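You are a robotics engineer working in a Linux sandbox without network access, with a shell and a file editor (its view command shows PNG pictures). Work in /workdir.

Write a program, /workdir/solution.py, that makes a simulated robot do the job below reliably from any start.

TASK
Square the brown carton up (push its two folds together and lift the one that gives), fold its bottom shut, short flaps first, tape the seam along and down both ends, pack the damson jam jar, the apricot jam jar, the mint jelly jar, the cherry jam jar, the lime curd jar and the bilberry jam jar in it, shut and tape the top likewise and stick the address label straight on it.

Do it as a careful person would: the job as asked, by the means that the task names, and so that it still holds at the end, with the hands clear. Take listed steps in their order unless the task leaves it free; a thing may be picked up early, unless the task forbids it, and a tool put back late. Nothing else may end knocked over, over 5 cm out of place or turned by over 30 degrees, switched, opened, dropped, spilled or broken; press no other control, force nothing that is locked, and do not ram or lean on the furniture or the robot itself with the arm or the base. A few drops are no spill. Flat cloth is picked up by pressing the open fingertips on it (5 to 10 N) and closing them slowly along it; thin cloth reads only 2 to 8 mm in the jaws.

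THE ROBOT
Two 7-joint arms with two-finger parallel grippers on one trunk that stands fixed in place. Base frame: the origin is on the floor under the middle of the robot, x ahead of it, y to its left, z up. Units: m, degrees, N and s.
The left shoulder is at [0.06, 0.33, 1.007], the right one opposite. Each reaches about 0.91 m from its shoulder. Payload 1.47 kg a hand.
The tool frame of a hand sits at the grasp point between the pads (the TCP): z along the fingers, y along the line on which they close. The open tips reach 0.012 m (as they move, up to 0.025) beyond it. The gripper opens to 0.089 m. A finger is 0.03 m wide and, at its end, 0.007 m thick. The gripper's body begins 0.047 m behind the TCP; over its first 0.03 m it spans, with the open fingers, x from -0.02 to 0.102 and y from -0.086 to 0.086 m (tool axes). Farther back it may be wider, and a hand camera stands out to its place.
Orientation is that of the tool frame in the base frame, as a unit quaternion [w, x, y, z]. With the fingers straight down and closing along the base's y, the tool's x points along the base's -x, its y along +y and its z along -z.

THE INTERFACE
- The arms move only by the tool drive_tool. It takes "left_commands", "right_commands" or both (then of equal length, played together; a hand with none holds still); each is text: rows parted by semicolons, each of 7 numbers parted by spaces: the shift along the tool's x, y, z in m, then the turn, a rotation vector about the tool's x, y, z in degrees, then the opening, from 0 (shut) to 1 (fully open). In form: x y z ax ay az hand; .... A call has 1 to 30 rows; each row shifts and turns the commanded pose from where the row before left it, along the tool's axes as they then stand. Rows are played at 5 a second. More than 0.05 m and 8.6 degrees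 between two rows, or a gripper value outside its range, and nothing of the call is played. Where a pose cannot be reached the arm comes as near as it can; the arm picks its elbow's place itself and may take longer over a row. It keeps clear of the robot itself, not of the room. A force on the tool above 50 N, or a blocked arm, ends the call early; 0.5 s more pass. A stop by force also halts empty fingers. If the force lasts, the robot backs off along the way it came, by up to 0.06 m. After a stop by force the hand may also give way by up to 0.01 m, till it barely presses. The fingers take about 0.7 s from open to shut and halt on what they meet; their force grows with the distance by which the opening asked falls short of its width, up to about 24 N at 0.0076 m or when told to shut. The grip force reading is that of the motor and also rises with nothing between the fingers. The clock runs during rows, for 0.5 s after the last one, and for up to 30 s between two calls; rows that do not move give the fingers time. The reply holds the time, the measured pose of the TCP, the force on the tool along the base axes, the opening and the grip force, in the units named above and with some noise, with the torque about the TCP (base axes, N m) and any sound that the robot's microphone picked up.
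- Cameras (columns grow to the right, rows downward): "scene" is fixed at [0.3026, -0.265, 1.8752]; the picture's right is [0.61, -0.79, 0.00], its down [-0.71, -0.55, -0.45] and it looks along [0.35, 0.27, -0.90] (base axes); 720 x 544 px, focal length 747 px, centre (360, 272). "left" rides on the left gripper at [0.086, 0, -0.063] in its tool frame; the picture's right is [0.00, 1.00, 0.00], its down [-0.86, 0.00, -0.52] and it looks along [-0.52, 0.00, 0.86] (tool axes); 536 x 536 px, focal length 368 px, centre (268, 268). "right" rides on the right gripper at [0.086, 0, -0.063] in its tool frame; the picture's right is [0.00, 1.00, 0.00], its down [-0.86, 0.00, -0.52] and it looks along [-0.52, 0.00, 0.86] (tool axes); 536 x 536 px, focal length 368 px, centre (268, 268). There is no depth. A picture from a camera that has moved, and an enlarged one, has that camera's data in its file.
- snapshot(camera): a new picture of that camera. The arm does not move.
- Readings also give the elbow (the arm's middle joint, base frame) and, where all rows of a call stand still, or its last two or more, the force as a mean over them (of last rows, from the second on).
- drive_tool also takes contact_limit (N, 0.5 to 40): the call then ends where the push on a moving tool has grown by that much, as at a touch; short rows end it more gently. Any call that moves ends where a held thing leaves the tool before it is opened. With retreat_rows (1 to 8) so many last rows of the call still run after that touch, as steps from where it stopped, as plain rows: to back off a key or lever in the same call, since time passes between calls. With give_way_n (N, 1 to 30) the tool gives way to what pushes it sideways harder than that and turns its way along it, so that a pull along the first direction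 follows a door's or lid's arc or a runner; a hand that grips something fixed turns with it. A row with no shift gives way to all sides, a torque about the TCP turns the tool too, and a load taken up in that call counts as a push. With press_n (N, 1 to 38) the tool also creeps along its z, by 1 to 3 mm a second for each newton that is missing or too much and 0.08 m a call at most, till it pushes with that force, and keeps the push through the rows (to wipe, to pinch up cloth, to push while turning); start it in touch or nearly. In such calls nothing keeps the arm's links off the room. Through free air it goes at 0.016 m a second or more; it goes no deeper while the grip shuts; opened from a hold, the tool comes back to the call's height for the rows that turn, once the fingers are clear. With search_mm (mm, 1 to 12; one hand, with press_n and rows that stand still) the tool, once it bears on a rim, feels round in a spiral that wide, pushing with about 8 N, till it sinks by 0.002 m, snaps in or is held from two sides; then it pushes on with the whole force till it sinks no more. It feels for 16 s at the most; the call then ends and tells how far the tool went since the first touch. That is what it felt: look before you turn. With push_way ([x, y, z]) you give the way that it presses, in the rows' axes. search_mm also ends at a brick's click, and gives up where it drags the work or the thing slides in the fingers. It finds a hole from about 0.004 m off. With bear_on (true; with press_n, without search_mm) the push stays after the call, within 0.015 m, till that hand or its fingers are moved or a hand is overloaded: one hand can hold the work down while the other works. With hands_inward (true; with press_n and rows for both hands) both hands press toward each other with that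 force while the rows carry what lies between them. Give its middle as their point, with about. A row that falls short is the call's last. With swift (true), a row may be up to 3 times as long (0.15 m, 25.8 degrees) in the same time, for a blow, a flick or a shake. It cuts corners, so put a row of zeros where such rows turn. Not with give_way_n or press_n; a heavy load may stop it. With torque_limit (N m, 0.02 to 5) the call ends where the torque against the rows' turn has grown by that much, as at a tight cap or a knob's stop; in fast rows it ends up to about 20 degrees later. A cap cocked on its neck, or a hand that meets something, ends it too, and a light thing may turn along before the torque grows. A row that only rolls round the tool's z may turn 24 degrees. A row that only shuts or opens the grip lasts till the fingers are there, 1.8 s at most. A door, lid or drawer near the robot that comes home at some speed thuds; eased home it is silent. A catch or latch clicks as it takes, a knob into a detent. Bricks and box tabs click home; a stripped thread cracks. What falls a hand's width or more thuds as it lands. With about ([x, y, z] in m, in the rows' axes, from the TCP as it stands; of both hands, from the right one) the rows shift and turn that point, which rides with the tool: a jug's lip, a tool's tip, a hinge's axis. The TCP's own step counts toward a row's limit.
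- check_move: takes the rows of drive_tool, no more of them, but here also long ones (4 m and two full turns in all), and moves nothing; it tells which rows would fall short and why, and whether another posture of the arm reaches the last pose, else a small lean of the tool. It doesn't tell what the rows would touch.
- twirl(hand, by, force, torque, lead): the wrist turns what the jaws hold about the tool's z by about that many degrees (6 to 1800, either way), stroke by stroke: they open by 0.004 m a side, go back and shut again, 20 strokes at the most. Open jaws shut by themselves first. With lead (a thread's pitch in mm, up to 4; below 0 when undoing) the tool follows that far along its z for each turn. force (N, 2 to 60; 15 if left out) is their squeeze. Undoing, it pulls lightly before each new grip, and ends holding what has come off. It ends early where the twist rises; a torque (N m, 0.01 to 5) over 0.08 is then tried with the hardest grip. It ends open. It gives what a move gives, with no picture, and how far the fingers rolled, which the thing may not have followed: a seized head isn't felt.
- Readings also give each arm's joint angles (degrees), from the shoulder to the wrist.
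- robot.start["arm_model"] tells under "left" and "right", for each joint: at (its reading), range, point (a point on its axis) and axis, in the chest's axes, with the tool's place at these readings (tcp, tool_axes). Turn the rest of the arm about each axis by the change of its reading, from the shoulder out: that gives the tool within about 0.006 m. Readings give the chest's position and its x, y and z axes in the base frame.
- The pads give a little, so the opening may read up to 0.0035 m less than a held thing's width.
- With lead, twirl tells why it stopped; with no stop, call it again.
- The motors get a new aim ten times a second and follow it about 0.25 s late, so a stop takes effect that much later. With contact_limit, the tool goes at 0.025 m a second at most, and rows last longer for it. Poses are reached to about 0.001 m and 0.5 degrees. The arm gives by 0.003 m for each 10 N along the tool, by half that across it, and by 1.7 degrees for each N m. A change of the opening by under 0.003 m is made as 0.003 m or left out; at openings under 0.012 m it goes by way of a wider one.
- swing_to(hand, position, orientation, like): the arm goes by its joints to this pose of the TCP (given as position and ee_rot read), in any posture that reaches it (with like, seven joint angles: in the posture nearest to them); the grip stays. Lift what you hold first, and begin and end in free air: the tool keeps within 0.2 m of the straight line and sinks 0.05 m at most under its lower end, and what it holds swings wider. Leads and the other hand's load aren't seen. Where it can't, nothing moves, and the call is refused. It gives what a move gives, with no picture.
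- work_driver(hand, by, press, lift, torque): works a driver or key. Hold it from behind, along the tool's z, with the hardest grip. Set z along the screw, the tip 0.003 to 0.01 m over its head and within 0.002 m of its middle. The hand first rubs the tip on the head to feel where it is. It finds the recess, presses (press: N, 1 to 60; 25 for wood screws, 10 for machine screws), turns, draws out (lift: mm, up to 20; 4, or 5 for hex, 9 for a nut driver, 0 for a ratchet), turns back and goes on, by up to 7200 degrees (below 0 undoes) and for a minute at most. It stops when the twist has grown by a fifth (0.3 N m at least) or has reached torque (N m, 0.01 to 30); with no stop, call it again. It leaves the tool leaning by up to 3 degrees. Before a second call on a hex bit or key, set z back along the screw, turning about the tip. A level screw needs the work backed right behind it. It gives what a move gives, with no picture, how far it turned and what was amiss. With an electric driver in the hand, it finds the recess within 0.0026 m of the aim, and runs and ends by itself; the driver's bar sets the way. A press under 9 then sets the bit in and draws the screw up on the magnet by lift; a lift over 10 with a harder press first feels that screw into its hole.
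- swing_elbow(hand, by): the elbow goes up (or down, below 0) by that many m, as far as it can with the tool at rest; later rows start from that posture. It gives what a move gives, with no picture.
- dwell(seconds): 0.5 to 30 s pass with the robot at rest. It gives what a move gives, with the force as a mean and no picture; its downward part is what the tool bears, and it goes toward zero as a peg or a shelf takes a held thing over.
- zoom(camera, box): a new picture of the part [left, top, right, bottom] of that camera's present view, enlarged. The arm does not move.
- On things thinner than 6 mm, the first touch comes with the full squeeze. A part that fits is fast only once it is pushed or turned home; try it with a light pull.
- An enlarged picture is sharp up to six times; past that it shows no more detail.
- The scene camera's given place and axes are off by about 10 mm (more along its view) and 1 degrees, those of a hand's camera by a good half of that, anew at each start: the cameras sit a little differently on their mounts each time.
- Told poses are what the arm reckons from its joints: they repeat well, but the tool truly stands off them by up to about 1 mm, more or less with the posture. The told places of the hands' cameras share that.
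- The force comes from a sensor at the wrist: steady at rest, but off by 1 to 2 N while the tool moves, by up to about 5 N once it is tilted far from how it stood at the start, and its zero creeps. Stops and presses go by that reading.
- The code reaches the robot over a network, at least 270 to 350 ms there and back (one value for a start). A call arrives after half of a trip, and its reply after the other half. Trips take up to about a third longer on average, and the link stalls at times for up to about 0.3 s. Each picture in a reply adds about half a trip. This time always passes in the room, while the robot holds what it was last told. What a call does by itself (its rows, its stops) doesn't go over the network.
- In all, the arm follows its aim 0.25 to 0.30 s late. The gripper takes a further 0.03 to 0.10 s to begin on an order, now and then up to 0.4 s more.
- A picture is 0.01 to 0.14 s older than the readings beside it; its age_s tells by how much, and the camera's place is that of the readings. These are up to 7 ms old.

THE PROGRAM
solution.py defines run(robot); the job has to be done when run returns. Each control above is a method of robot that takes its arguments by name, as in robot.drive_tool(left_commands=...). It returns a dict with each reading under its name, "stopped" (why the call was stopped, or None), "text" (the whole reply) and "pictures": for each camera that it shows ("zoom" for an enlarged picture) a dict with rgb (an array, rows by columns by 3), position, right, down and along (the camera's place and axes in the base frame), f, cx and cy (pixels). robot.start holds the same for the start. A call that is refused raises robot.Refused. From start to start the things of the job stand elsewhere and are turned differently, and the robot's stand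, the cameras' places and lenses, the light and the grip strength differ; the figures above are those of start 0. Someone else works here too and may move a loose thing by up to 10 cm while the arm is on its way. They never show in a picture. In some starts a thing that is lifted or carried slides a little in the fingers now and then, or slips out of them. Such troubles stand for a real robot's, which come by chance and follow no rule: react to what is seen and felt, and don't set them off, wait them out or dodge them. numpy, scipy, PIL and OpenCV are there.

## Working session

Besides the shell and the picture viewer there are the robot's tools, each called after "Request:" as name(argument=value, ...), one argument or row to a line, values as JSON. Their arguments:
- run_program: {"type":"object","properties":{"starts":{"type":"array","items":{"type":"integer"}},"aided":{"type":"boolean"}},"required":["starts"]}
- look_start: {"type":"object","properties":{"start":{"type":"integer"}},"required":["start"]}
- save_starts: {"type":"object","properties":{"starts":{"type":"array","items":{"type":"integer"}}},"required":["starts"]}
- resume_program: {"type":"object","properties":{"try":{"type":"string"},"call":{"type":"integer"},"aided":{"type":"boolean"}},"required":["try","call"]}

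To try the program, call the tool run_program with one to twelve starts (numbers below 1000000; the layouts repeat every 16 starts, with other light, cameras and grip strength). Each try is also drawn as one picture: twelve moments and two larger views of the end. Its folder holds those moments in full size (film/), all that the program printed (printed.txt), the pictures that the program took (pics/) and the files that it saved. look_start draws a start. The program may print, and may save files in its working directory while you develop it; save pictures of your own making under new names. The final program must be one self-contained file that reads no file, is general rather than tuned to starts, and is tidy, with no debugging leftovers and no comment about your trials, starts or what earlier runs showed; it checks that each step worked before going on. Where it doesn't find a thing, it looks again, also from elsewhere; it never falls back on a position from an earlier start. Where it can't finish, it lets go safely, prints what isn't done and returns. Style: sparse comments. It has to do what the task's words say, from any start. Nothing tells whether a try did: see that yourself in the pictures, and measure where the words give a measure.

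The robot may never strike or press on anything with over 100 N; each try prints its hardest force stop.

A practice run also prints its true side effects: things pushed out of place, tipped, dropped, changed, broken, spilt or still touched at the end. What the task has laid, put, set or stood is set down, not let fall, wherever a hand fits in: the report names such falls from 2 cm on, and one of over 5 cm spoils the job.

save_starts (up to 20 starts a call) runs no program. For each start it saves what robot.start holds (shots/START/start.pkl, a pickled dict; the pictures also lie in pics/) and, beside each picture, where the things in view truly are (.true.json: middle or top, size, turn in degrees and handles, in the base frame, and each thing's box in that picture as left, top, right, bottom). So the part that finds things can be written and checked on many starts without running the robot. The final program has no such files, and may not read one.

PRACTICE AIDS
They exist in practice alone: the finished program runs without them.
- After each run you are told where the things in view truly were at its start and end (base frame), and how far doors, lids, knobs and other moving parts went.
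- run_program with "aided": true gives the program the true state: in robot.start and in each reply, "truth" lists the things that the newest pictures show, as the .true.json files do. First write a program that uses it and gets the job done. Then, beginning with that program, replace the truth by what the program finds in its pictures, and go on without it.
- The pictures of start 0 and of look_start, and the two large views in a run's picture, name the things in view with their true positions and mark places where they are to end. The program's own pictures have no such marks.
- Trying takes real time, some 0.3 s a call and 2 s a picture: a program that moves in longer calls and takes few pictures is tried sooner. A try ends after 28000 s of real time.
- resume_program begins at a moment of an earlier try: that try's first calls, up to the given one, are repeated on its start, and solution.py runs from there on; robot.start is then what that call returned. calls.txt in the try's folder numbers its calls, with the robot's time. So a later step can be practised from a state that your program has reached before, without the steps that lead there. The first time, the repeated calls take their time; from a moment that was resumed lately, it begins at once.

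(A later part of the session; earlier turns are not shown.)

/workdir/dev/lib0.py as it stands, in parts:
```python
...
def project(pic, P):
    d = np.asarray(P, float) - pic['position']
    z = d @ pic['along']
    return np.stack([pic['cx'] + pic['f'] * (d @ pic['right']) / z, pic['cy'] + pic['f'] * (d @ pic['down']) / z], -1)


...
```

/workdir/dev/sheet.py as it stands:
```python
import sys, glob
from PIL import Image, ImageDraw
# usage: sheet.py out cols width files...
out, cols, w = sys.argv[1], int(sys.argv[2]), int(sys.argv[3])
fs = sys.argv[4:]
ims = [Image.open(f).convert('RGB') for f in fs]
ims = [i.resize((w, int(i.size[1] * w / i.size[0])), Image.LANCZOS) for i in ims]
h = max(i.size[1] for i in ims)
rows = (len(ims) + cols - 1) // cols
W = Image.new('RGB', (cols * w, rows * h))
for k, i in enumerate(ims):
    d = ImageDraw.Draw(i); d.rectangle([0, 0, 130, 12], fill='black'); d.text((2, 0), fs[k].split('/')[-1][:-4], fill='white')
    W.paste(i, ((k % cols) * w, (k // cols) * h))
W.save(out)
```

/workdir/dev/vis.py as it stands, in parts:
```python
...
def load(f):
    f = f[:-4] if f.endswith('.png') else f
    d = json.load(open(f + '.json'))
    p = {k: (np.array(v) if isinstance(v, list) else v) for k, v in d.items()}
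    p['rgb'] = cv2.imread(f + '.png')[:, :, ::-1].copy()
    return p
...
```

View /workdir/tmp/a.png

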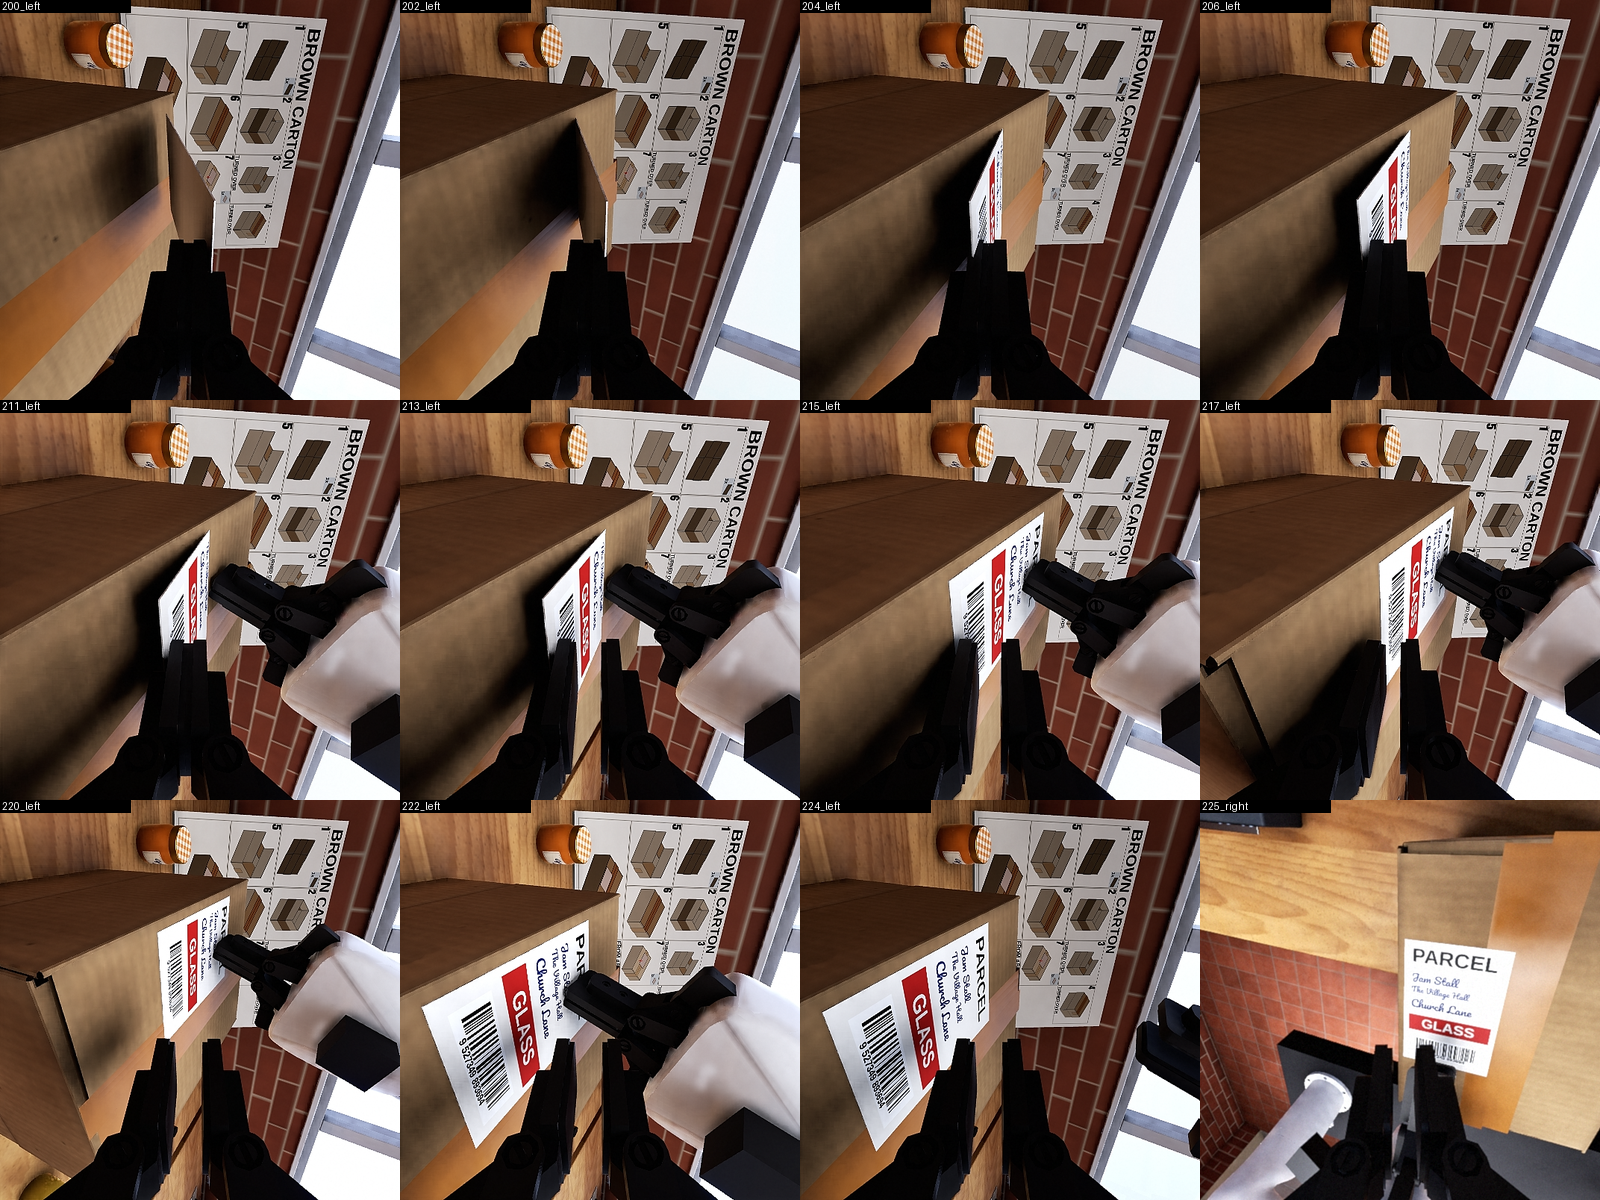

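```bash
cd /workdir/dev; cat > top.py <<'E'
exec(open('/workdir/dev/vis.py').read())
import sys
ims=[]
for s in range(int(sys.argv[1]),int(sys.argv[2])):
    pic=load('/workdir/shots/%d/pics/000_scene'%s)
    k=0.0028
    xs=np.arange(1.15,0.25,-k); ys=np.arange(0.7,-0.7,-k)
    G=np.stack([*np.meshgrid(xs,ys,indexing='ij'),np.full((len(xs),len(ys)),0.74)],-1)
    uv=project(pic,G).astype(np.float32)
    im=cv2.remap(pic['rgb'][:,:,::-1],uv[...,0],uv[...,1],cv2.INTER_LINEAR).copy()
    for x in np.arange(.3,1.15,.1):
        r=int((1.15-x)/k); cv2.line(im,(0,r),(14,r),(255,255,0)); cv2.line(im,(244,r),(256,r),(255,255,0)); cv2.putText(im,'%.1f'%x,(15,r+4),0,.35,(255,255,0))
    cv2.putText(im,str(s),(450,20),0,.7,(0,255,0),2)
    ims.append(im)
while len(ims)%3: ims.append(ims[0]*0)
cv2.imwrite(sys.argv[3],np.vstack([np.hstack(ims[i:i+3]) for i in range(0,len(ims),3)]))
E
python3 top.py 0 9 ../tmp/a.png; python3 top.py 9 16 ../tmp/b.png
```

```text
(no output)
```

View /workdir/tmp/a.png

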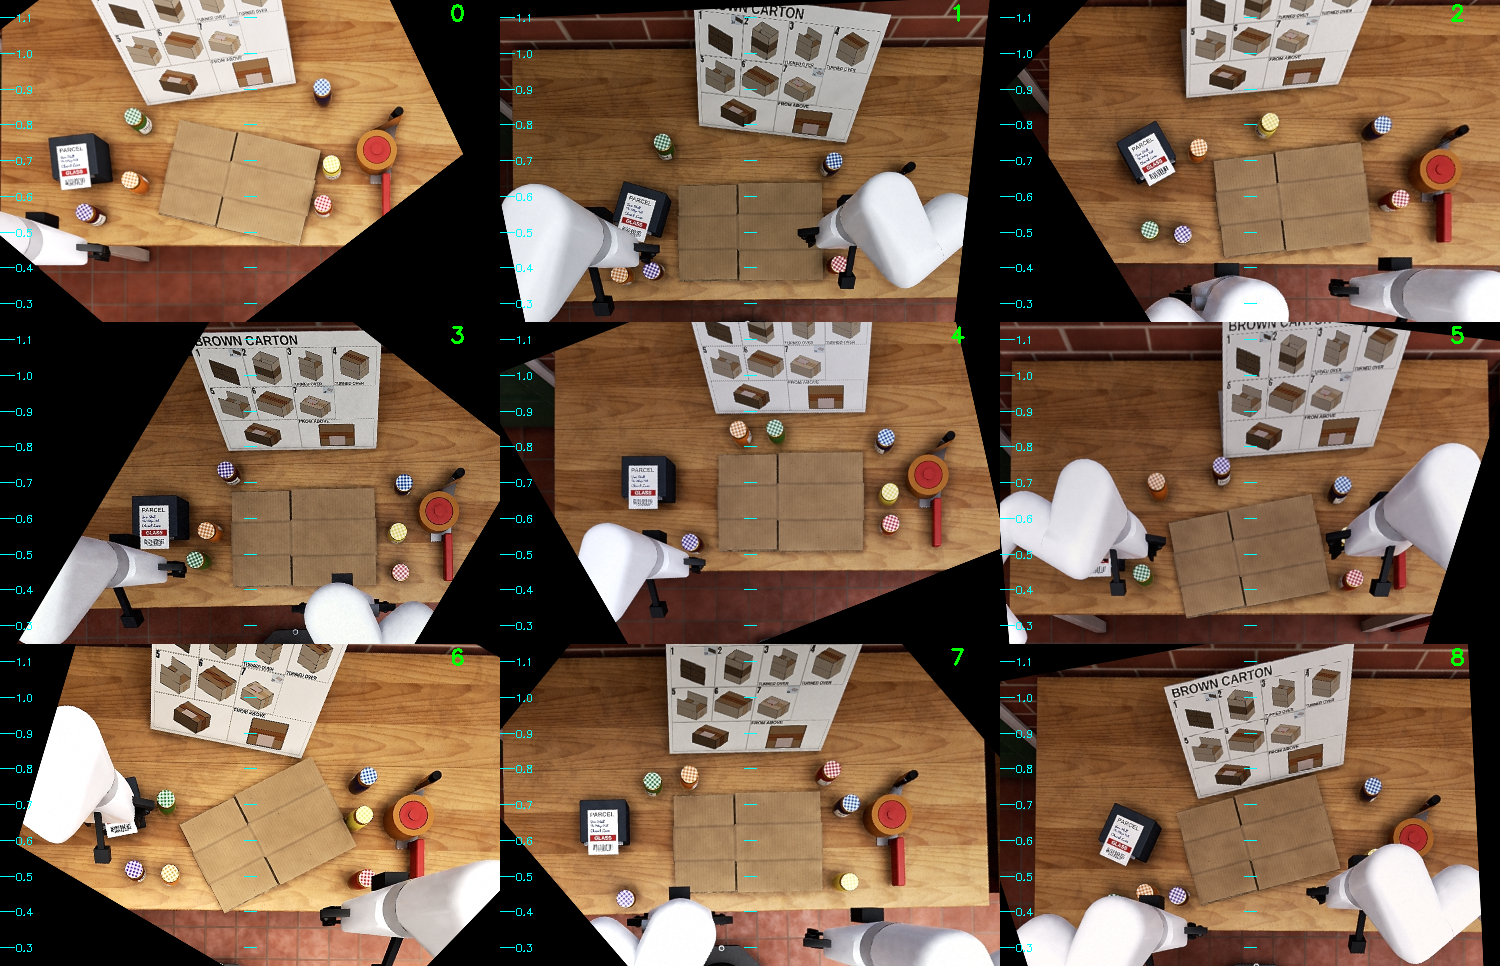

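View /workdir/tmp/b.png

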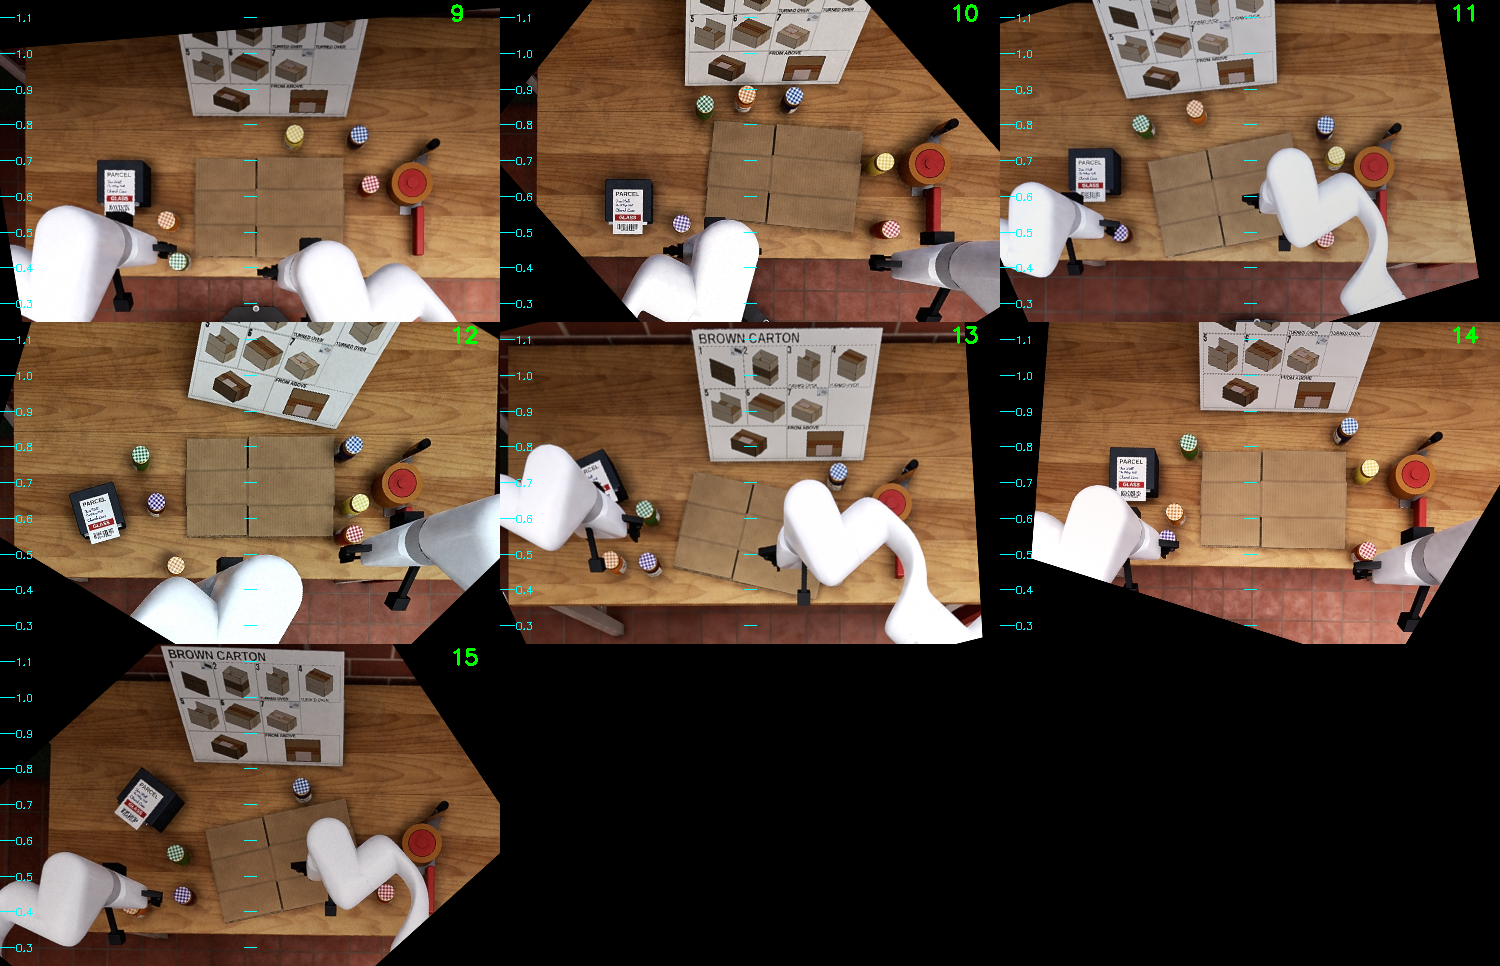

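```bash
cd /workdir; for r in 010_start7 011_start7 015_start7 019_start7 020_start7; do echo "=== $r"; cut -c1-230 runs/$r/printed.txt; done
```

```text
=== 010_start7
[5 t=14] pinch | L 0.606 0.220 0.765 e(1.0 13.7 -0.6) F(-1.1 16.2 2.0) o=44.4 | R 0.605 -0.220 0.766 e(0.3 -13.7 0.6) F(0.1 -15.6 0.2) o=43.9
[7 t=16] phi 8 | L 0.606 0.220 0.765 e(1.2 14.5 -0.6) F(-1.4 16.7 2.1) o=44.4 | R 0.605 -0.218 0.783 e(0.0 -13.8 0.7) F(0.3 -16.5 0.1) o=43.9
      Bb=0 Bt=0 Bw=178 Fb=0 Ft=0 Lb=0 Lt=0 Lw=2
[8 t=19] phi 16 | L 0.607 0.217 0.765 e(2.0 15.1 -0.5) F(-0.9 16.8 1.8) o=44.4 | R 0.606 -0.215 0.805 e(0.6 -13.6 1.7) F(0.6 -15.7 1.7) o=43.9
      Bb=0 Bt=0 Bw=165 Fb=0 Ft=0 Lb=0 Lt=0 Lw=15
[9 t=21] phi 30 | L 0.606 0.209 0.765 e(1.4 12.7 -0.7) F(-0.5 14.4 1.1) o=43.9 | R 0.606 -0.208 0.843 e(0.7 -10.0 2.3) F(0.2 -11.3 3.8) o=43.9
      Bb=0 Bt=0 Bw=152 Fb=0 Ft=0 Lb=0 Lt=0 Lw=28
[10 t=23] phi 60 | L 0.607 0.177 0.767 e(1.7 10.8 -1.5) F(-0.2 11.4 -1.1) o=43.9 | R 0.607 -0.185 0.908 e(1.7 -7.5 7.4) F(-0.7 -8.2 10.1) o=43.9
      Bb=0 Bt=0 Bw=121 Fb=0 Ft=0 Lb=0 Lt=0 Lw=59
[11 t=25] phi 90 | L 0.607 0.135 0.769 e(2.4 8.5 -0.6) F(-0.5 9.5 0.3) o=44.4 | R 0.606 -0.147 0.932 e(1.4 -4.3 7.3) F(0.3 -3.8 10.2) o=44.4
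      Bb=0 Bt=0 Bw=88 Fb=0 Ft=0 Lb=0 Lt=0 Lw=92
[12 t=27] phi 104 | L 0.607 0.116 0.768 e(2.3 7.7 -0.9) F(-0.7 9.7 1.0) o=43.9 | R 0.607 -0.128 0.927 e(1.5 -2.6 6.7) F(-0.7 -2.1 9.3) o=44.4
      Bb=0 Bt=0 Bw=73 Fb=0 Ft=0 Lb=0 Lt=0 Lw=107
SAVED sq at call 12
[13 t=30] rel | L 0.605 0.129 0.774 e(0.1 0.2 0.5) F(-0.4 -0.7 0.6) o=43.9 | R 0.605 -0.176 0.950 e(0.0 -0.5 -0.4) F(-0.5 1.9 -0.6) o=43.9
      Bb=0 Bt=0 Bw=142 Fb=0 Ft=0 Lb=0 Lt=0 Lw=38
      Bb=0 Bt=0 Bw=142 Fb=0 Ft=0 Lb=0 Lt=0 Lw=38
      Bb=0 Bt=0 Bw=142 Fb=0 Ft=0 Lb=0 Lt=0 Lw=38
SAVED rel at call 15
1798246898.298377 1798246938.3487465
=== 011_start7
[14 t=31] 112 | L 0.605 0.229 0.869 e(-0.5 0.2 0.2) F(-0.5 -0.6 0.7) o=43.9 | R 0.605 -0.103 0.913 e(0.2 -0.6 0.4) F(-0.2 1.2 0.6) o=43.9
      Bb=0 Bt=0 Bw=70 Lb=0 Lt=0 Lw=110 Rb=-0 Rt=-0
[16 t=34] 120 | R 0.605 -0.082 0.902 e(-0.1 -0.6 -0.2) F(-0.6 1.4 0.1) o=43.9
      Bb=0 Bt=0 Bw=63 Fb=0 Ft=0 Lw=117 Rb=-0 Rt=-0
[17 t=36] 130 | R 0.605 -0.058 0.886 e(0.2 -0.8 0.6) F(-0.5 1.4 0.1) o=43.9
      Bb=0 Bt=0 Bw=54 Fb=0 Ft=0 Lw=126 Rb=-0 Rt=-0
[18 t=38] 140 | R 0.606 -0.039 0.870 e(0.6 -2.6 5.2) F(-2.0 -1.6 9.0) o=44.4
      Bb=0 Bt=0 Bw=45 Fb=0 Ft=0 Lw=135 Rb=-0 Rt=-0
[19 t=41] 150 | R 0.606 -0.030 0.867 e(1.0 -10.9 26.9) F(-3.7 -13.6 44.1) o=46.4
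      Bb=0 Bt=0 Bw=45 Fb=0 Ft=0 Lw=135 Rb=-0 Rt=-0
SAVED p150 at call 19
[20 t=42] 140 | R 0.605 -0.037 0.864 e(0.0 0.0 0.0) F(-0.3 1.6 -0.1) o=44.9 STOP stopped in row 4 (right hand): the held thing left the tool; the commanded pose is now the measured one
      Bb=0 Bt=0 Bw=47 Fb=0 Ft=0 Lw=133 Rb=-0 Rt=-0
[21 t=44] 130 | R 0.605 -0.057 0.889 e(0.3 -0.2 0.5) F(-0.4 1.8 -0.1) o=44.9
      Bb=0 Bt=0 Bw=58 Fb=0 Ft=0 Lw=122 Rb=-0 Rt=-0
[22 t=46] 120 | R 0.605 -0.082 0.908 e(0.0 -0.4 0.2) F(-0.2 1.4 -0.2) o=44.9
      Bb=0 Bt=0 Bw=69 Fb=0 Ft=0 Lw=111 Rb=-0 Rt=-0
[23 t=48] 110 | R 0.605 -0.108 0.923 e(-0.4 -0.0 0.2) F(-0.3 1.7 -0.3) o=44.9
      Bb=0 Bt=0 Bw=80 Fb=0 Ft=0 Rb=-0 Rt=-0
[24 t=50] 100 | R 0.605 -0.137 0.933 e(0.1 0.1 -0.2) F(-0.5 1.9 -0.7) o=44.9
      Bb=0 Bt=0 Bw=91 Fb=0 Ft=0 Rb=-0 Rt=-0
[25 t=51] 90 | R 0.605 -0.166 0.938 e(-0.2 0.2 0.1) F(-0.3 1.9 -0.9) o=44.9
      Bb=0 Bt=0 Bw=92 Fb=0 Lw=88 Rb=-0 Rt=-0
[26 t=53] 80 | R 0.605 -0.195 0.939 e(-0.3 0.7 0.7) F(-0.3 1.9 -0.7) o=44.9
      Bb=0 Bt=0 Bw=92 Lw=88 Rb=-0 Rt=-0
      Bb=0 Bt=0 Bw=92 Lw=88 Rb=-0 Rt=-0
=== 015_start7
[2 t=59] a | L 0.605 0.309 1.019 e(0.0 -0.1 0.1) F(-0.5 -0.9 0.5) o=43.9 | R 0.612 -0.193 0.989 e(0.3 0.4 0.9) F(0.1 0.1 0.0) o=44.9
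[3 t=63] b | L 0.611 0.181 0.988 e(-0.6 0.1 -0.1) F(-0.8 -0.3 0.8) o=52.8 | R 0.612 -0.192 0.988 e(-0.2 1.2 0.6) F(-0.1 -2.5 -0.4) o=53.6
[-64.8, 61.4, 83.2, 105.0, 0.9, 53.1, -85.1] [18.0, 25.6, -31.2, 99.1, 72.1, 90.2, -125.2]
      Bw=92 Lb=-0 Lt=-0 Lw=88 Rb=-0 Rt=-0 Rw=88 root [0.611, -0.002, 0.742] yaw -90.0 tilt 0
[6 t=68] squeeze | L 0.615 0.144 0.837 e(3.0 7.4 -0.6) F(-0.6 8.7 1.4) o=53.6 | R 0.613 -0.156 0.837 e(1.4 -8.0 -0.3) F(-0.3 -12.4 -0.2) o=50.8
      Bb=0 Bw=93 Lb=-0 Lt=-0 Lw=87 Rb=-0 Rt=-0 Rw=87 root [0.615, -0.001, 0.742] yaw -90.0 tilt 0
[7 t=71] lift | L 0.615 0.142 0.953 e(2.7 7.3 -0.5) F(-0.9 8.3 0.5) o=53.6 | R 0.613 -0.154 0.953 e(1.3 -7.1 -0.4) F(0.0 -11.9 -1.7) o=52.8
      Bw=93 Lb=-0 Lt=-0 Lw=87 Rb=-0 Rt=-0 Rw=87 root [0.616, -0.001, 0.863] yaw -89.0 tilt 0
[8 t=75] turn | L 0.614 0.140 0.946 e(2.4 6.9 -1.6) F(-2.0 7.9 -0.1) o=53.6 | R 0.614 -0.151 0.948 e(2.0 -6.8 -0.4) F(0.3 -11.6 -1.6) o=52.4
      Bw=90 Lb=-0 Lt=-0 Lw=90 Rb=-0 Rt=-0 Rw=90 root [0.53, -0.006, 0.944] yaw -90.0 tilt 89
[-57.9, 69.5, 71.4, 105.1, 34.0, 52.6, -28.0] [8.7, 39.3, -20.8, 100.6, 93.2, 104.5, -48.3]
[10 t=78] down | L 0.602 0.146 0.876 e(2.4 7.7 -0.8) F(-1.8 9.1 1.8) o=53.6 | R 0.602 -0.145 0.878 e(2.2 -6.3 1.1) F(1.0 -11.9 0.2) o=52.4
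      Bw=90 Lb=-0 Lt=-0 Lw=90 Rb=-0 Rt=-0 Rw=90 root [0.518, 0.001, 0.876] yaw -90.0 tilt 90
SAVED down at call 11
[12 t=81] free | L 0.600 0.184 0.878 e(0.1 0.0 1.0) F(-2.2 -0.2 1.1) o=52.8 | R 0.601 -0.184 0.878 e(0.5 -0.0 0.9) F(0.3 -3.4 -1.9) o=51.6
      Bw=90 Lb=-0 Lt=-0 Lw=90 Rb=-0 Rt=-0 Rw=90 root [0.516, 0.0, 0.876] yaw -90.0 tilt 90
      Bw=90 Lb=-0 Lt=-0 Lw=90 Rb=-0 Rt=-0 Rw=90 root [0.516, 0.0, 0.876] yaw -90.0 tilt 90
SAVED free at call 13
=== 019_start7
[42 t=88] above | L 0.689 0.082 1.072 e(0.0 0.0 0.0) F(-0.8 -1.1 -0.2) o=44.9 | R 0.516 -0.075 1.073 e(0.0 0.0 0.0) F(-0.3 -0.6 -0.7) o=44.9 left hand out of reach, approached as far as the arm can: row 17 (row 17: the arm is stre
[5.1, 56.4, 51.2, 23.6, -27.4, 100.0, -62.3] [24.6, 5.2, 1.4, 94.5, 7.8, 76.6, 114.5]
[44 t=92] pinch | L 0.690 0.001 1.013 e(0.0 0.6 -0.2) F(-0.1 -0.8 0.1) o=3.6 | R 0.515 -0.000 1.013 e(-0.5 -0.1 -0.2) F(-0.1 0.1 0.1) o=3.6
      Bb=-0 Bw=90 Fb=-0 Lb=-0 Lw=90 Rb=-0 Rw=90 root [0.516, 0.001, 0.876] yaw -90.0 tilt 90
[46 t=94] turned | L 0.690 0.001 1.014 e(0.0 0.0 0.0) F(-0.1 -0.8 0.3) o=3.6 | R 0.516 -0.001 1.024 e(0.0 0.0 0.0) F(0.0 0.1 -1.3) o=3.6 left hand out of reach, approached as far as the arm can: row 1 (row 1: the arm is stretched;
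      Bb=3 Bt=-0 Bw=90 Fb=-3 Ft=1 Lb=-0 Lt=-0 Lw=90 Rb=-0 Rw=90 root [0.513, -0.001, 0.888] yaw -90.0 tilt 93
[47 t=101] down | L 0.570 0.117 1.013 e(-0.4 -0.2 0.1) F(-0.4 0.9 -0.5) o=3.6 | R 0.570 -0.056 1.014 e(0.1 0.9 0.8) F(-0.4 -0.5 -0.1) o=3.6
      Bb=-0 Bt=-0 Bw=88 Fb=1 Ft=1 Lb=-0 Lw=92 Rb=-0 Rt=-0 Rw=92 root [0.572, -0.057, 0.877] yaw 0.0 tilt 90
[-8.6, 16.9, 36.9, 91.8, -11.0, 73.9, 30.2] [19.5, 21.3, 11.1, 81.8, -4.1, 77.8, 30.7]
SAVED turned at call 47
[49 t=105] 30 | L 0.570 0.156 1.003 e(-0.4 -3.9 1.3) F(-0.1 -4.9 2.2) o=13.7 | R 0.569 -0.096 1.005 e(-0.6 4.4 3.2) F(-0.5 2.9 2.2) o=13.7
      Bb=-23 Bt=0 Bw=89 Fb=-23 Ft=1 Lb=-0 Lw=91 Rb=-0 Rt=-0 Rw=91 root [0.569, -0.056, 0.876] yaw 1.0 tilt 90
[50 t=107] 60 | L 0.570 0.190 0.972 e(0.2 -1.8 1.8) F(-0.5 -2.2 4.6) o=13.7 | R 0.571 -0.129 0.974 e(0.6 3.0 4.0) F(-0.9 -1.1 3.2) o=13.7
      Bb=-55 Bt=0 Bw=89 Fb=-54 Ft=1 Lb=-0 Lw=91 Rb=-0 Rt=-0 Rw=91 root [0.57, -0.056, 0.876] yaw 1.0 tilt 90
[51 t=109] 75 | L 0.570 0.199 0.950 e(0.3 -1.3 1.3) F(-2.1 -1.1 4.5) o=13.7 | R 0.571 -0.139 0.952 e(0.7 1.9 3.5) F(-1.0 -2.5 2.4) o=13.7
      Bb=-70 Bt=0 Bw=89 Fb=-69 Ft=1 Lb=-0 Lw=91 Rb=-0 Rt=-0 Rw=91 root [0.57, -0.056, 0.876] yaw 1.0 tilt 90
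[52 t=111] 35 | L 0.570 0.166 0.998 e(-0.2 -0.7 0.2) F(-0.6 -0.9 0.3) o=12.7 | R 0.571 -0.105 0.999 e(0.5 1.5 1.4) F(0.2 -1.7 -0.3) o=12.7
      Bb=-35 Bt=0 Bw=89 Fb=-34 Ft=1 Lb=-0 Lw=91 Rb=-0 Rt=-0 Rw=91 root [0.569, -0.056, 0.876] yaw 1.0 tilt 90
      Bb=-35 Bt=0 Bw=89 Fb=-34 Ft=1 Lb=-0 Lw=91 Rb=-0 Rt=-0 Rw=91 root [0.569, -0.056, 0.876] yaw 1.0 tilt 90
SAVED spread at call 54
=== 020_start7
[55 t=118] ready | L 0.673 0.055 1.004 e(0.4 -0.8 0.7) F(-0.4 -0.6 0.4) o=88.8 | R 0.396 0.041 0.990 e(-0.1 0.4 -0.0) F(0.1 0.6 -2.1) o=0.0
[-8.5, 41.2, 42.8, 66.8, -6.9, 70.4, -64.0] [-25.2, -54.6, 81.2, 140.4, 14.5, 20.3, 53.6]
      Bb=-35 Bw=89 Fb=-34 Lb=-0 Lt=-0 Lw=91 Rb=-0 Rw=91 root [0.569, -0.056, 0.876] yaw 1.0 tilt 90
[57 t=122] 45 | L 0.602 0.057 0.991 e(1.7 0.8 0.9) F(4.3 -0.2 1.1) o=88.8 | R 0.460 0.043 0.982 e(-2.2 2.0 2.5) F(-5.7 0.3 1.5) o=0.0
      Bb=-35 Bt=1 Bw=83 Fb=-34 Lb=39 Lt=-0 Lw=97 Rb=39 Rt=-0 Rw=97 root [0.586, -0.052, 0.876] yaw 4.0 tilt 90
[58 t=124] 97 | L 0.570 0.055 0.935 e(0.2 -0.8 2.4) F(1.2 0.4 3.9) o=89.2 | R 0.486 0.042 0.947 e(0.7 0.5 2.4) F(-1.2 -0.1 2.0) o=0.0
      Bb=-35 Bt=0 Bw=88 Fb=-34 Ft=1 Lb=94 Lt=-0 Lw=92 Rb=96 Rw=92 root [0.579, -0.055, 0.876] yaw 5.0 tilt 90
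[60 t=129] ready | L 0.570 0.055 0.935 e(0.2 -1.1 2.6) F(-0.1 -0.7 4.7) o=89.2 | R 0.548 -0.132 0.985 e(1.1 0.8 2.4) F(0.8 -2.3 -0.9) o=0.0
      Bb=-35 Bt=0 Bw=88 Fb=-34 Ft=1 Lb=95 Lw=92 Rb=96 Rt=-0 Rw=92 root [0.579, -0.055, 0.876] yaw 5.0 tilt 90
[62 t=132] 0 | L 0.571 0.056 0.935 e(0.8 0.1 2.4) F(-0.1 1.7 4.8) o=89.5 | R 0.547 -0.080 1.010 e(0.0 0.5 1.8) F(0.4 -4.4 -1.7) o=0.0
      Bb=-35 Bw=88 Fb=-1 Lb=96 Lw=92 Rb=96 Rw=92 root [0.58, -0.054, 0.879] yaw 5.0 tilt 91
[63 t=134] 40 | L 0.571 0.057 0.934 e(0.7 0.5 2.1) F(-0.2 1.8 4.4) o=89.2 | R 0.547 -0.033 0.999 e(0.1 -0.1 2.6) F(-0.2 -6.1 0.6) o=0.0
      Bb=-35 Bw=88 Fb=35 Lb=95 Lw=92 Rb=96 Rw=92 root [0.579, -0.049, 0.877] yaw 4.0 tilt 90
[64 t=136] 80 | L 0.570 0.056 0.934 e(0.5 0.1 2.2) F(-0.3 1.4 4.4) o=89.2 | R 0.547 -0.005 0.964 e(-0.2 0.7 4.9) F(-0.9 -4.9 3.7) o=0.0
      Bb=-35 Bw=88 Fb=74 Lb=95 Lw=92 Rb=96 Rw=92 root [0.579, -0.048, 0.876] yaw 4.0 tilt 90
SAVED A at call 65
[66 t=142] ready | L 0.546 0.194 0.982 e(-0.8 -1.0 -0.6) F(-1.0 -0.7 1.0) o=0.0 | R 0.548 -0.001 0.949 e(0.6 2.0 5.7) F(0.2 -3.4 4.3) o=0.0
      Bb=-35 Bw=88 Fb=90 Lb=90 Lw=92 Rb=90 Rw=92 root [0.58, -0.046, 0.876] yaw 4.0 tilt 90
[68 t=145] 0 | L 0.547 0.143 1.008 e(-0.3 -0.2 -0.4) F(-0.9 1.7 -0.3) o=0.0 | R 0.548 -0.002 0.949 e(1.1 1.1 5.6) F(-0.2 -4.6 4.3) o=0.0
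      Bb=5 Bw=88 Fb=90 Lb=90 Lw=92 Rb=90 Rw=92 root [0.58, -0.047, 0.876] yaw 4.0 tilt 90
[69 t=147] 40 | L 0.549 0.097 0.997 e(1.6 1.7 1.2) F(0.1 3.4 2.4) o=0.0 | R 0.548 -0.002 0.949 e(1.5 0.6 5.2) F(0.7 -4.8 3.6) o=0.0
      Bb=39 Bw=88 Fb=90 Lb=90 Lw=92 Rb=90 Rw=92 root [0.58, -0.053, 0.876] yaw 4.0 tilt 90
[70 t=149] 80 | L 0.549 0.069 0.962 e(2.1 0.9 3.2) F(0.8 2.4 4.3) o=0.0 | R 0.548 -0.002 0.949 e(1.5 0.8 5.1) F(0.7 -4.5 3.5) o=0.0
      Bb=77 Bw=88 Fb=90 Lb=90 Lw=92 Rb=90 Rw=92 root [0.58, -0.055, 0.876] yaw 4.0 tilt 90
SAVED B at call 70
      Bb=38 Bw=88 Fb=52 Lb=88 Lw=92 Rb=89 Rw=92 root [0.577, -0.055, 0.876] yaw 4.0 tilt 90
      Bb=38 Bw=88 Fb=52 Lb=88 Lw=92 Rb=89 Rw=92 root [0.577, -0.055, 0.876] yaw 4.0 tilt 90
SAVED folded at call 73
```

```bash
cd /workdir; for r in 024_start7 027_start7 028_start7 029_start7 030_start7 031_start7; do echo "=== $r"; cut -c1-260 runs/$r/printed.txt; done; awk '/^def run/{p=1} p' runs/028_start7/solution.py;  awk '/^def run/{p=1} p' runs/030_start7/solution.py; awk '/^def run/{p=1} p' runs/031_start7/solution.py
```

```text
=== 024_start7
[86 t=182] ready | L 0.501 0.025 0.957 e(1.4 -1.3 7.0) F(-1.5 0.9 14.4) o=36.0 | R 0.738 0.035 1.065 e(0.2 -0.5 1.1) F(0.9 -3.2 -6.2) o=22.1
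[14.8, 61.5, -11.9, 44.7, 101.6, 87.9, 71.5] [0.26, 0.15, 0.01]
{'name': 'red tape gun', 'centre': [0.757, 0.043, 1.024], 'size': [0.307, 0.125, 0.058], 'yaw': 15.0, 'tilt': 91, 'foot_top_z': [0.867, 1.181], 'handles': [[0.735, 0.041, 1.117]]}
      Bb=90 Bw=88 Fb=90 Lb=90 Lw=92 Rb=90 root [0.578, -0.059, 0.876] yaw 4.0 tilt 90
SAVED ready at call 87
[90 t=185] 0.138 | L 0.501 0.025 0.957 e(1.4 -1.3 7.0) F(-1.5 0.9 14.3) o=36.0 | R 0.731 0.035 1.065 e(-0.0 -0.7 1.5) F(0.4 -3.2 -6.2) o=22.1
[91 t=187] 0.134 | L 0.501 0.025 0.957 e(1.4 -1.4 7.0) F(-1.6 1.1 14.4) o=36.0 | R 0.727 0.035 1.065 e(-0.1 0.1 1.3) F(0.8 -3.1 -6.1) o=22.1
[92 t=188] 0.13 | L 0.501 0.025 0.957 e(1.4 -1.4 7.0) F(-1.7 0.9 14.5) o=36.0 | R 0.724 0.034 1.065 e(0.8 -0.7 1.6) F(3.4 -3.3 -6.2) o=22.1
[93 t=190] 0.02 | L 0.501 0.025 0.957 e(1.4 -1.4 7.0) F(-1.7 0.9 14.5) o=36.0 | R 0.724 0.035 1.085 e(0.8 -0.0 1.5) F(3.6 -2.9 -6.1) o=22.1
[94 t=192] 0.04 | L 0.501 0.025 0.957 e(1.4 -1.4 7.0) F(-1.7 0.9 14.5) o=36.0 | R 0.724 0.034 1.105 e(0.9 -0.4 1.3) F(3.2 -2.8 -6.3) o=22.1
[97 t=195] corner | L 0.501 0.025 0.957 e(1.4 -1.4 7.0) F(-1.5 0.9 14.5) o=36.0 | R 0.716 0.034 1.126 e(0.8 -0.5 1.2) F(0.4 -3.0 -6.1) o=22.1
      Bb=90 Bt=-0 Bw=88 Fb=90 Lb=90 Rb=90 root [0.578, -0.059, 0.876] yaw 4.0 tilt 90
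[98 t=198] 0.09 | L 0.501 0.025 0.957 e(1.4 -1.4 7.0) F(-1.4 0.9 14.4) o=36.0 | R 0.684 0.032 1.125 e(0.5 -0.1 1.1) F(0.3 -3.1 -6.0) o=22.1
[99 t=200] 0.05 | L 0.501 0.025 0.957 e(1.4 -1.4 7.0) F(-1.4 0.9 14.4) o=36.0 | R 0.644 0.029 1.125 e(0.3 -0.3 0.8) F(0.4 -3.2 -6.0) o=22.1
SAVED half at call 102
=== 027_start7
[88 t=184] 0.132 | R 0.726 0.035 1.065 e(0.7 -0.2 1.2) F(2.0 -3.2 -6.0) o=22.1
[0.26, -0.14, 0.03]
[89 t=186] 0.129 | R 0.723 0.034 1.065 e(1.2 -0.4 1.1) F(3.8 -3.0 -6.3) o=22.1
[0.33, -0.47, 0.03]
[90 t=187] 0.126 | R 0.721 0.033 1.065 e(1.9 -0.9 1.8) F(5.4 -2.7 -6.6) o=22.1 heard: rip
[0.36, -0.74, 0.08]
[91 t=189] up | L 0.501 0.025 0.957 e(1.5 -1.2 6.9) F(-1.9 0.9 14.6) o=36.0 | R 0.721 0.033 1.085 e(1.8 -1.3 1.3) F(5.1 -2.8 -6.0) o=22.1 heard: rip
{'name': 'red tape gun', 'centre': [0.741, 0.041, 1.045], 'size': [0.307, 0.125, 0.058], 'yaw': 11.0, 'tilt': 91, 'foot_top_z': [0.886, 1.204], 'handles': [[0.716, 0.039, 1.136]]}
      Bb=90 Bt=-0 Bw=88 Fb=90 Lb=90 Rb=90 root [0.578, -0.059, 0.876] yaw 4.0 tilt 90
SAVED up at call 92
=== 028_start7
[93 t=194] corner | L 0.501 0.025 0.957 e(1.5 -1.2 6.9) F(-1.2 0.8 14.2) o=36.0 | R 0.693 0.033 1.125 e(-0.0 -0.0 4.4) F(1.2 -3.2 0.9) o=22.1 heard: rip, rip, rip
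      Bb=90 Bt=-0 Bw=88 Fb=90 Lb=90 Rb=90 root [0.578, -0.059, 0.876] yaw 4.0 tilt 90
[94 t=197] top | R 0.630 0.028 1.126 e(-0.7 -0.0 4.3) F(1.1 -3.1 1.5) o=22.1 heard: rip
      Bb=90 Bt=-0 Bw=88 Fb=90 Lb=90 Rb=90 root [0.578, -0.059, 0.876] yaw 4.0 tilt 90
[96 t=203] HARD | L 0.463 0.028 0.976 e(-18.8 -8.8 -13.7) F(-0.8 0.1 -0.3) o=34.8 | R 0.510 0.002 1.111 e(0.0 0.0 0.0) F(1.8 -5.3 -5.2) o=22.1 STOP heard: rip, rip stops so far: 1, the hardest at 53 N stopped in row 17 (left hand): the force on the tool passed
=== 029_start7
[93 t=194] corner | L 0.501 0.025 0.957 e(1.5 -1.2 6.9) F(-1.2 0.8 14.2) o=36.0 | R 0.693 0.033 1.125 e(-0.0 -0.0 4.4) F(1.2 -3.2 0.9) o=22.1 heard: rip, rip, rip
      Bb=90 Bt=-0 Bw=88 Fb=90 Lb=90 Rb=90 root [0.578, -0.059, 0.876] yaw 4.0 tilt 90
[94 t=197] top | R 0.630 0.028 1.126 e(-0.7 -0.0 4.3) F(1.1 -3.1 1.5) o=22.1 heard: rip
RESUME stopped in row 3 (left hand): the held thing left the tool; the commanded pose is now the measured one | ['stopped in row 3 (left hand): the held thing left the tool; the commanded pose is now the measured one']
      Bb=90 Bt=0 Bw=88 Fb=90 Lb=90 Rb=90 root [0.578, -0.058, 0.876] yaw 4.0 tilt 90
[98 t=211] top | R 0.347 0.009 1.070 e(-0.6 0.2 4.4) F(0.1 -3.5 -1.8) o=22.1
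[99 t=213] hold | L 0.592 0.039 0.956 e(1.7 -0.8 6.8) F(-1.9 0.9 10.0) o=44.9 | R 0.347 0.009 1.070 e(-0.6 0.2 4.4) F(0.7 -3.9 -2.3) o=22.1
      Bb=90 Bt=-0 Bw=88 Fb=90 Lb=90 Rb=90 root [0.578, -0.058, 0.876] yaw 4.0 tilt 90
[100 t=218] corner | L 0.592 0.039 0.956 e(1.7 -0.8 6.8) F(-1.0 -0.3 10.2) o=44.4 | R 0.280 0.005 1.029 e(-3.5 0.7 5.3) F(-4.1 -3.5 0.5) o=22.1 heard: rip
      Bb=90 Bt=-0 Bw=88 Fb=90 Lb=90 Rb=90 root [0.578, -0.058, 0.876] yaw 4.0 tilt 90
[101 t=221] down | L 0.594 0.040 0.956 e(4.1 0.2 6.5) F(3.5 -0.3 8.0) o=44.9 | R 0.274 0.006 1.002 e(-6.0 2.1 7.8) F(-11.7 -4.0 7.3) o=24.8
      Bb=90 Bt=0 Bw=88 Fb=90 Lb=90 Rb=90 root [0.584, -0.057, 0.876] yaw 4.0 tilt 90
[102 t=223] down | L 0.594 0.040 0.956 e(4.1 0.0 6.5) F(2.4 -0.1 8.7) o=44.9 | R 0.279 0.004 0.974 e(-0.7 0.6 4.1) F(0.6 -3.3 -6.0) o=22.1
      Bb=90 Bt=0 Bw=88 Fb=90 Lb=90 Rb=90 root [0.586, -0.056, 0.876] yaw 4.0 tilt 90
SAVED down at call 102
[103 t=225] 55 | R 0.309 0.006 1.013 e(-0.6 -0.0 4.3) F(0.8 -3.1 -5.8) o=22.1
[0.24, 0.32, 0.08]
[104 t=226] 48 | R 0.326 0.006 1.028 e(-0.6 -0.5 4.1) F(0.8 -3.2 -5.9) o=22.1
[0.24, 0.3, 0.03]
[105 t=228] 42 | R 0.341 0.008 1.039 e(-0.8 0.0 3.6) F(0.8 -3.4 -6.1) o=22.1
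[0.27, 0.29, 0.07]
[106 t=229] 36 | R 0.357 0.009 1.049 e(-0.4 0.3 3.5) F(0.7 -3.4 -5.9) o=22.1
[0.26, 0.27, 0.03]
[107 t=231] 30 | R 0.373 0.011 1.057 e(-0.7 0.3 3.5) F(0.8 -3.2 -5.8) o=22.1 heard: snap
[0.23, 0.28, -0.02]
[109 t=233] 0.14 | R 0.366 0.010 1.057 e(-0.1 0.2 4.0) F(0.8 -3.3 -6.0) o=22.1
[110 t=234] 0.16 | R 0.346 0.008 1.057 e(-0.8 -0.3 3.8) F(0.6 -3.3 -6.0) o=22.1
[111 t=236] 0.19 | R 0.316 0.006 1.057 e(-0.5 0.1 3.6) F(0.4 -3.3 -6.0) o=22.1
SAVED cut at call 112
=== 030_start7
      Bb=90 Bw=88 Fb=90 Lb=90 Lw=92 Rb=90 root [0.584, -0.055, 0.876] yaw 4.0 tilt 90
[117 t=247] HARD | L 0.355 0.103 0.945 e(0.0 0.0 0.0) F(-1.6 0.1 2.0) o=88.8 | R 0.500 -0.399 1.102 e(0.1 0.8 1.9) F(0.1 0.0 -4.3) o=22.1 left hand out of reach, approached as far as the arm can: row 11 (row 11: joint 1, 5 at its end (1 is at the shoulder); sh
=== 031_start7
[-22.8, 10.0, 33.0, 92.8, 30.0, 72.3, -84.3]
[2.8, -52.5, 58.1, 164.3, 89.6, 7.8, -16.0]
[-29.2, 16.5, 13.9, 100.6, 62.6, 93.3, -119.4]
[120 t=251] HARD | L 0.722 0.202 0.955 e(0.0 0.0 0.0) F(-1.9 -0.1 1.0) o=88.8 | R 0.500 -0.400 1.102 e(0.0 0.4 0.3) F(0.4 -0.1 -3.9) o=22.1 left hand out of reach, approached as far as the arm can: row 6 (row 6: the arm is stretched; short by 0.028 m and 3.0 d
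def run(robot):
    b = Bot(robot); restore(b, 27, 'up')
    C = A([0.571, 0.027, 0.876]); Q = rot(Z, 4); u = Q @ X; v = Q @ Y
    G = lambda x, z, th: gunpose(C + x * u + z * Z, th, -u)
    b.path({'right': [G(.126, .048, 3), G(.123, .054, 3), G(.118, .057, 3), G(.10, .057, 3)]}, step=0.005, hold=2); b.show('corner'); angles(b)
    b.path({'right': [G(.06, .057, 10)]}, step=0.01, hold=2); b.show('top', ['right'])
    p, R = b.aim['left']
    RL = Q @ frame(rot(X, -35) @ -Z, x=-Y)
    P = C + 0.02 * u + 0.0525 * Z
    b.path({'left': [(p + [-0.02, 0, 0.04],), (p + [0, 0.15, 0.06],), touch(P + 0.15 * v, Z, RL, 0.5, 0.06)]}); angles(b)
    b.path({'right': [G(-.09, .0565, 55)]}, step=0.01, hold=2); b.show('top', ['right'])
    b.path({'left': [touch(P, Z, RL, 0.5, 0.03), touch(P, Z, RL, 0.5, 0.005), touch(P, Z, RL, 0.5, -0.006)]}, hold=2); b.show('hold'); angles(b)
    b.path({'right': [G(-.118, .0565, 62), G(-.125, .054, 65), G(-.128, .048, 68)]}, step=0.005, hold=2); b.show('corner'); angles(b)
    b.path({'right': [G(-.128, .025, 70)]}, step=0.005, hold=2); b.show('down'); angles(b)
    b.path({'right': [G(-.128, .0, 70)]}, step=0.005, hold=2); b.show('down'); angles(b)
    save(b, 'down')
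    for th in (55, 48, 42, 36, 30):
        out = b.path({'right': [G(-.128 - max(0, 45 - th) * 0.0003, .0, th)]}, hold=2); b.show(th, ['right']); print(out['right_torque'])
    look(b, C - 0.12 * u)
    for x in (0.14, 0.16, 0.19):
        b.path({'right': [G(-x, .0, 30)]}, hold=2); b.show(x, ['right'])
    look(b, C - 0.12 * u)
    save(b, 'cut')
def run(robot):
    b = Bot(robot); restore(b, 29, 'cut')
    C = A([0.580, 0.03, 0.876]); Q = rot(Z, 4); u = Q @ X; v = Q @ Y
    p, R = b.aim['right']
    b.path({'right': [(p + [0, -.1, .1],), (A([0.5, -0.4, 1.1]), frame(-Z, x=X))], 'left': [(b.aim['left'][0] + [0, .02, .05],), (b.aim['left'][0] + [0, .1, .15], None, 1)]})
    b.snap('scene'); angles(b)
    look(b, C)
    b.move('left', *look_pose(C + [-0.27, 0.12, 0.15], C + [-0.12, 0, 0.0], -Y)); b.snap('left')
    b.move('left', *look_pose(C + [0, 0.25, 0.25], C, -X))
    b.move('left', *look_pose(C + [0.17, 0.2, 0.12], C + [0.12, 0, 0.0], -X)); b.snap('left')
def run(robot):
    b = Bot(robot); b.n = 116; b.open['right'] = 0
    print(b.last['left_joint angles'])
    C = A([0.578, 0.031, 0.876]); Q = rot(Z, 4); u = Q @ X; v = Q @ Y
    b.move('left', *look_pose(C + [-0.2, 0.1, 0.22], C + [-0.12, 0, 0.0], -Y)); b.snap('left'); print(b.last['left_joint angles'])
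    b.move('left', *look_pose(C + [0, 0.25, 0.3], C, -X)); print(b.last['left_joint angles'])
    b.move('left', *look_pose(C + [0.19, 0.22, 0.15], C + [0.12, 0, 0.0], -X)); b.snap('left')
```

```bash
cd /workdir; python3 dev/sheet.py tmp/a.png 2 720 shots/7/pics/000_scene.png shots/9/pics/000_scene.png shots/3/pics/000_scene.png runs/032_start7/pics/168_right.png; cat shots/7/pics/000_scene.json; cat runs/032_start7/pics/168_right.json
```

```text
{"position": [0.452, 0.1985, 1.7484], "right": [-0.7577, -0.6527, 0.0], "down": [-0.6318, 0.7334, -0.251], "along": [0.1638, -0.1901, -0.968], "f": 510.2, "cx": 360.0, "cy": 272.0, "age_s": 0.049}{"position": [0.6739, -0.4051, 1.0882], "right": [0.0009, -1.0, -0.0065], "down": [-0.8563, -0.0041, 0.5164], "along": [-0.5165, 0.0051, -0.8563], "f": 368.4, "cx": 268.0, "cy": 268.0, "age_s": 0.037}
```

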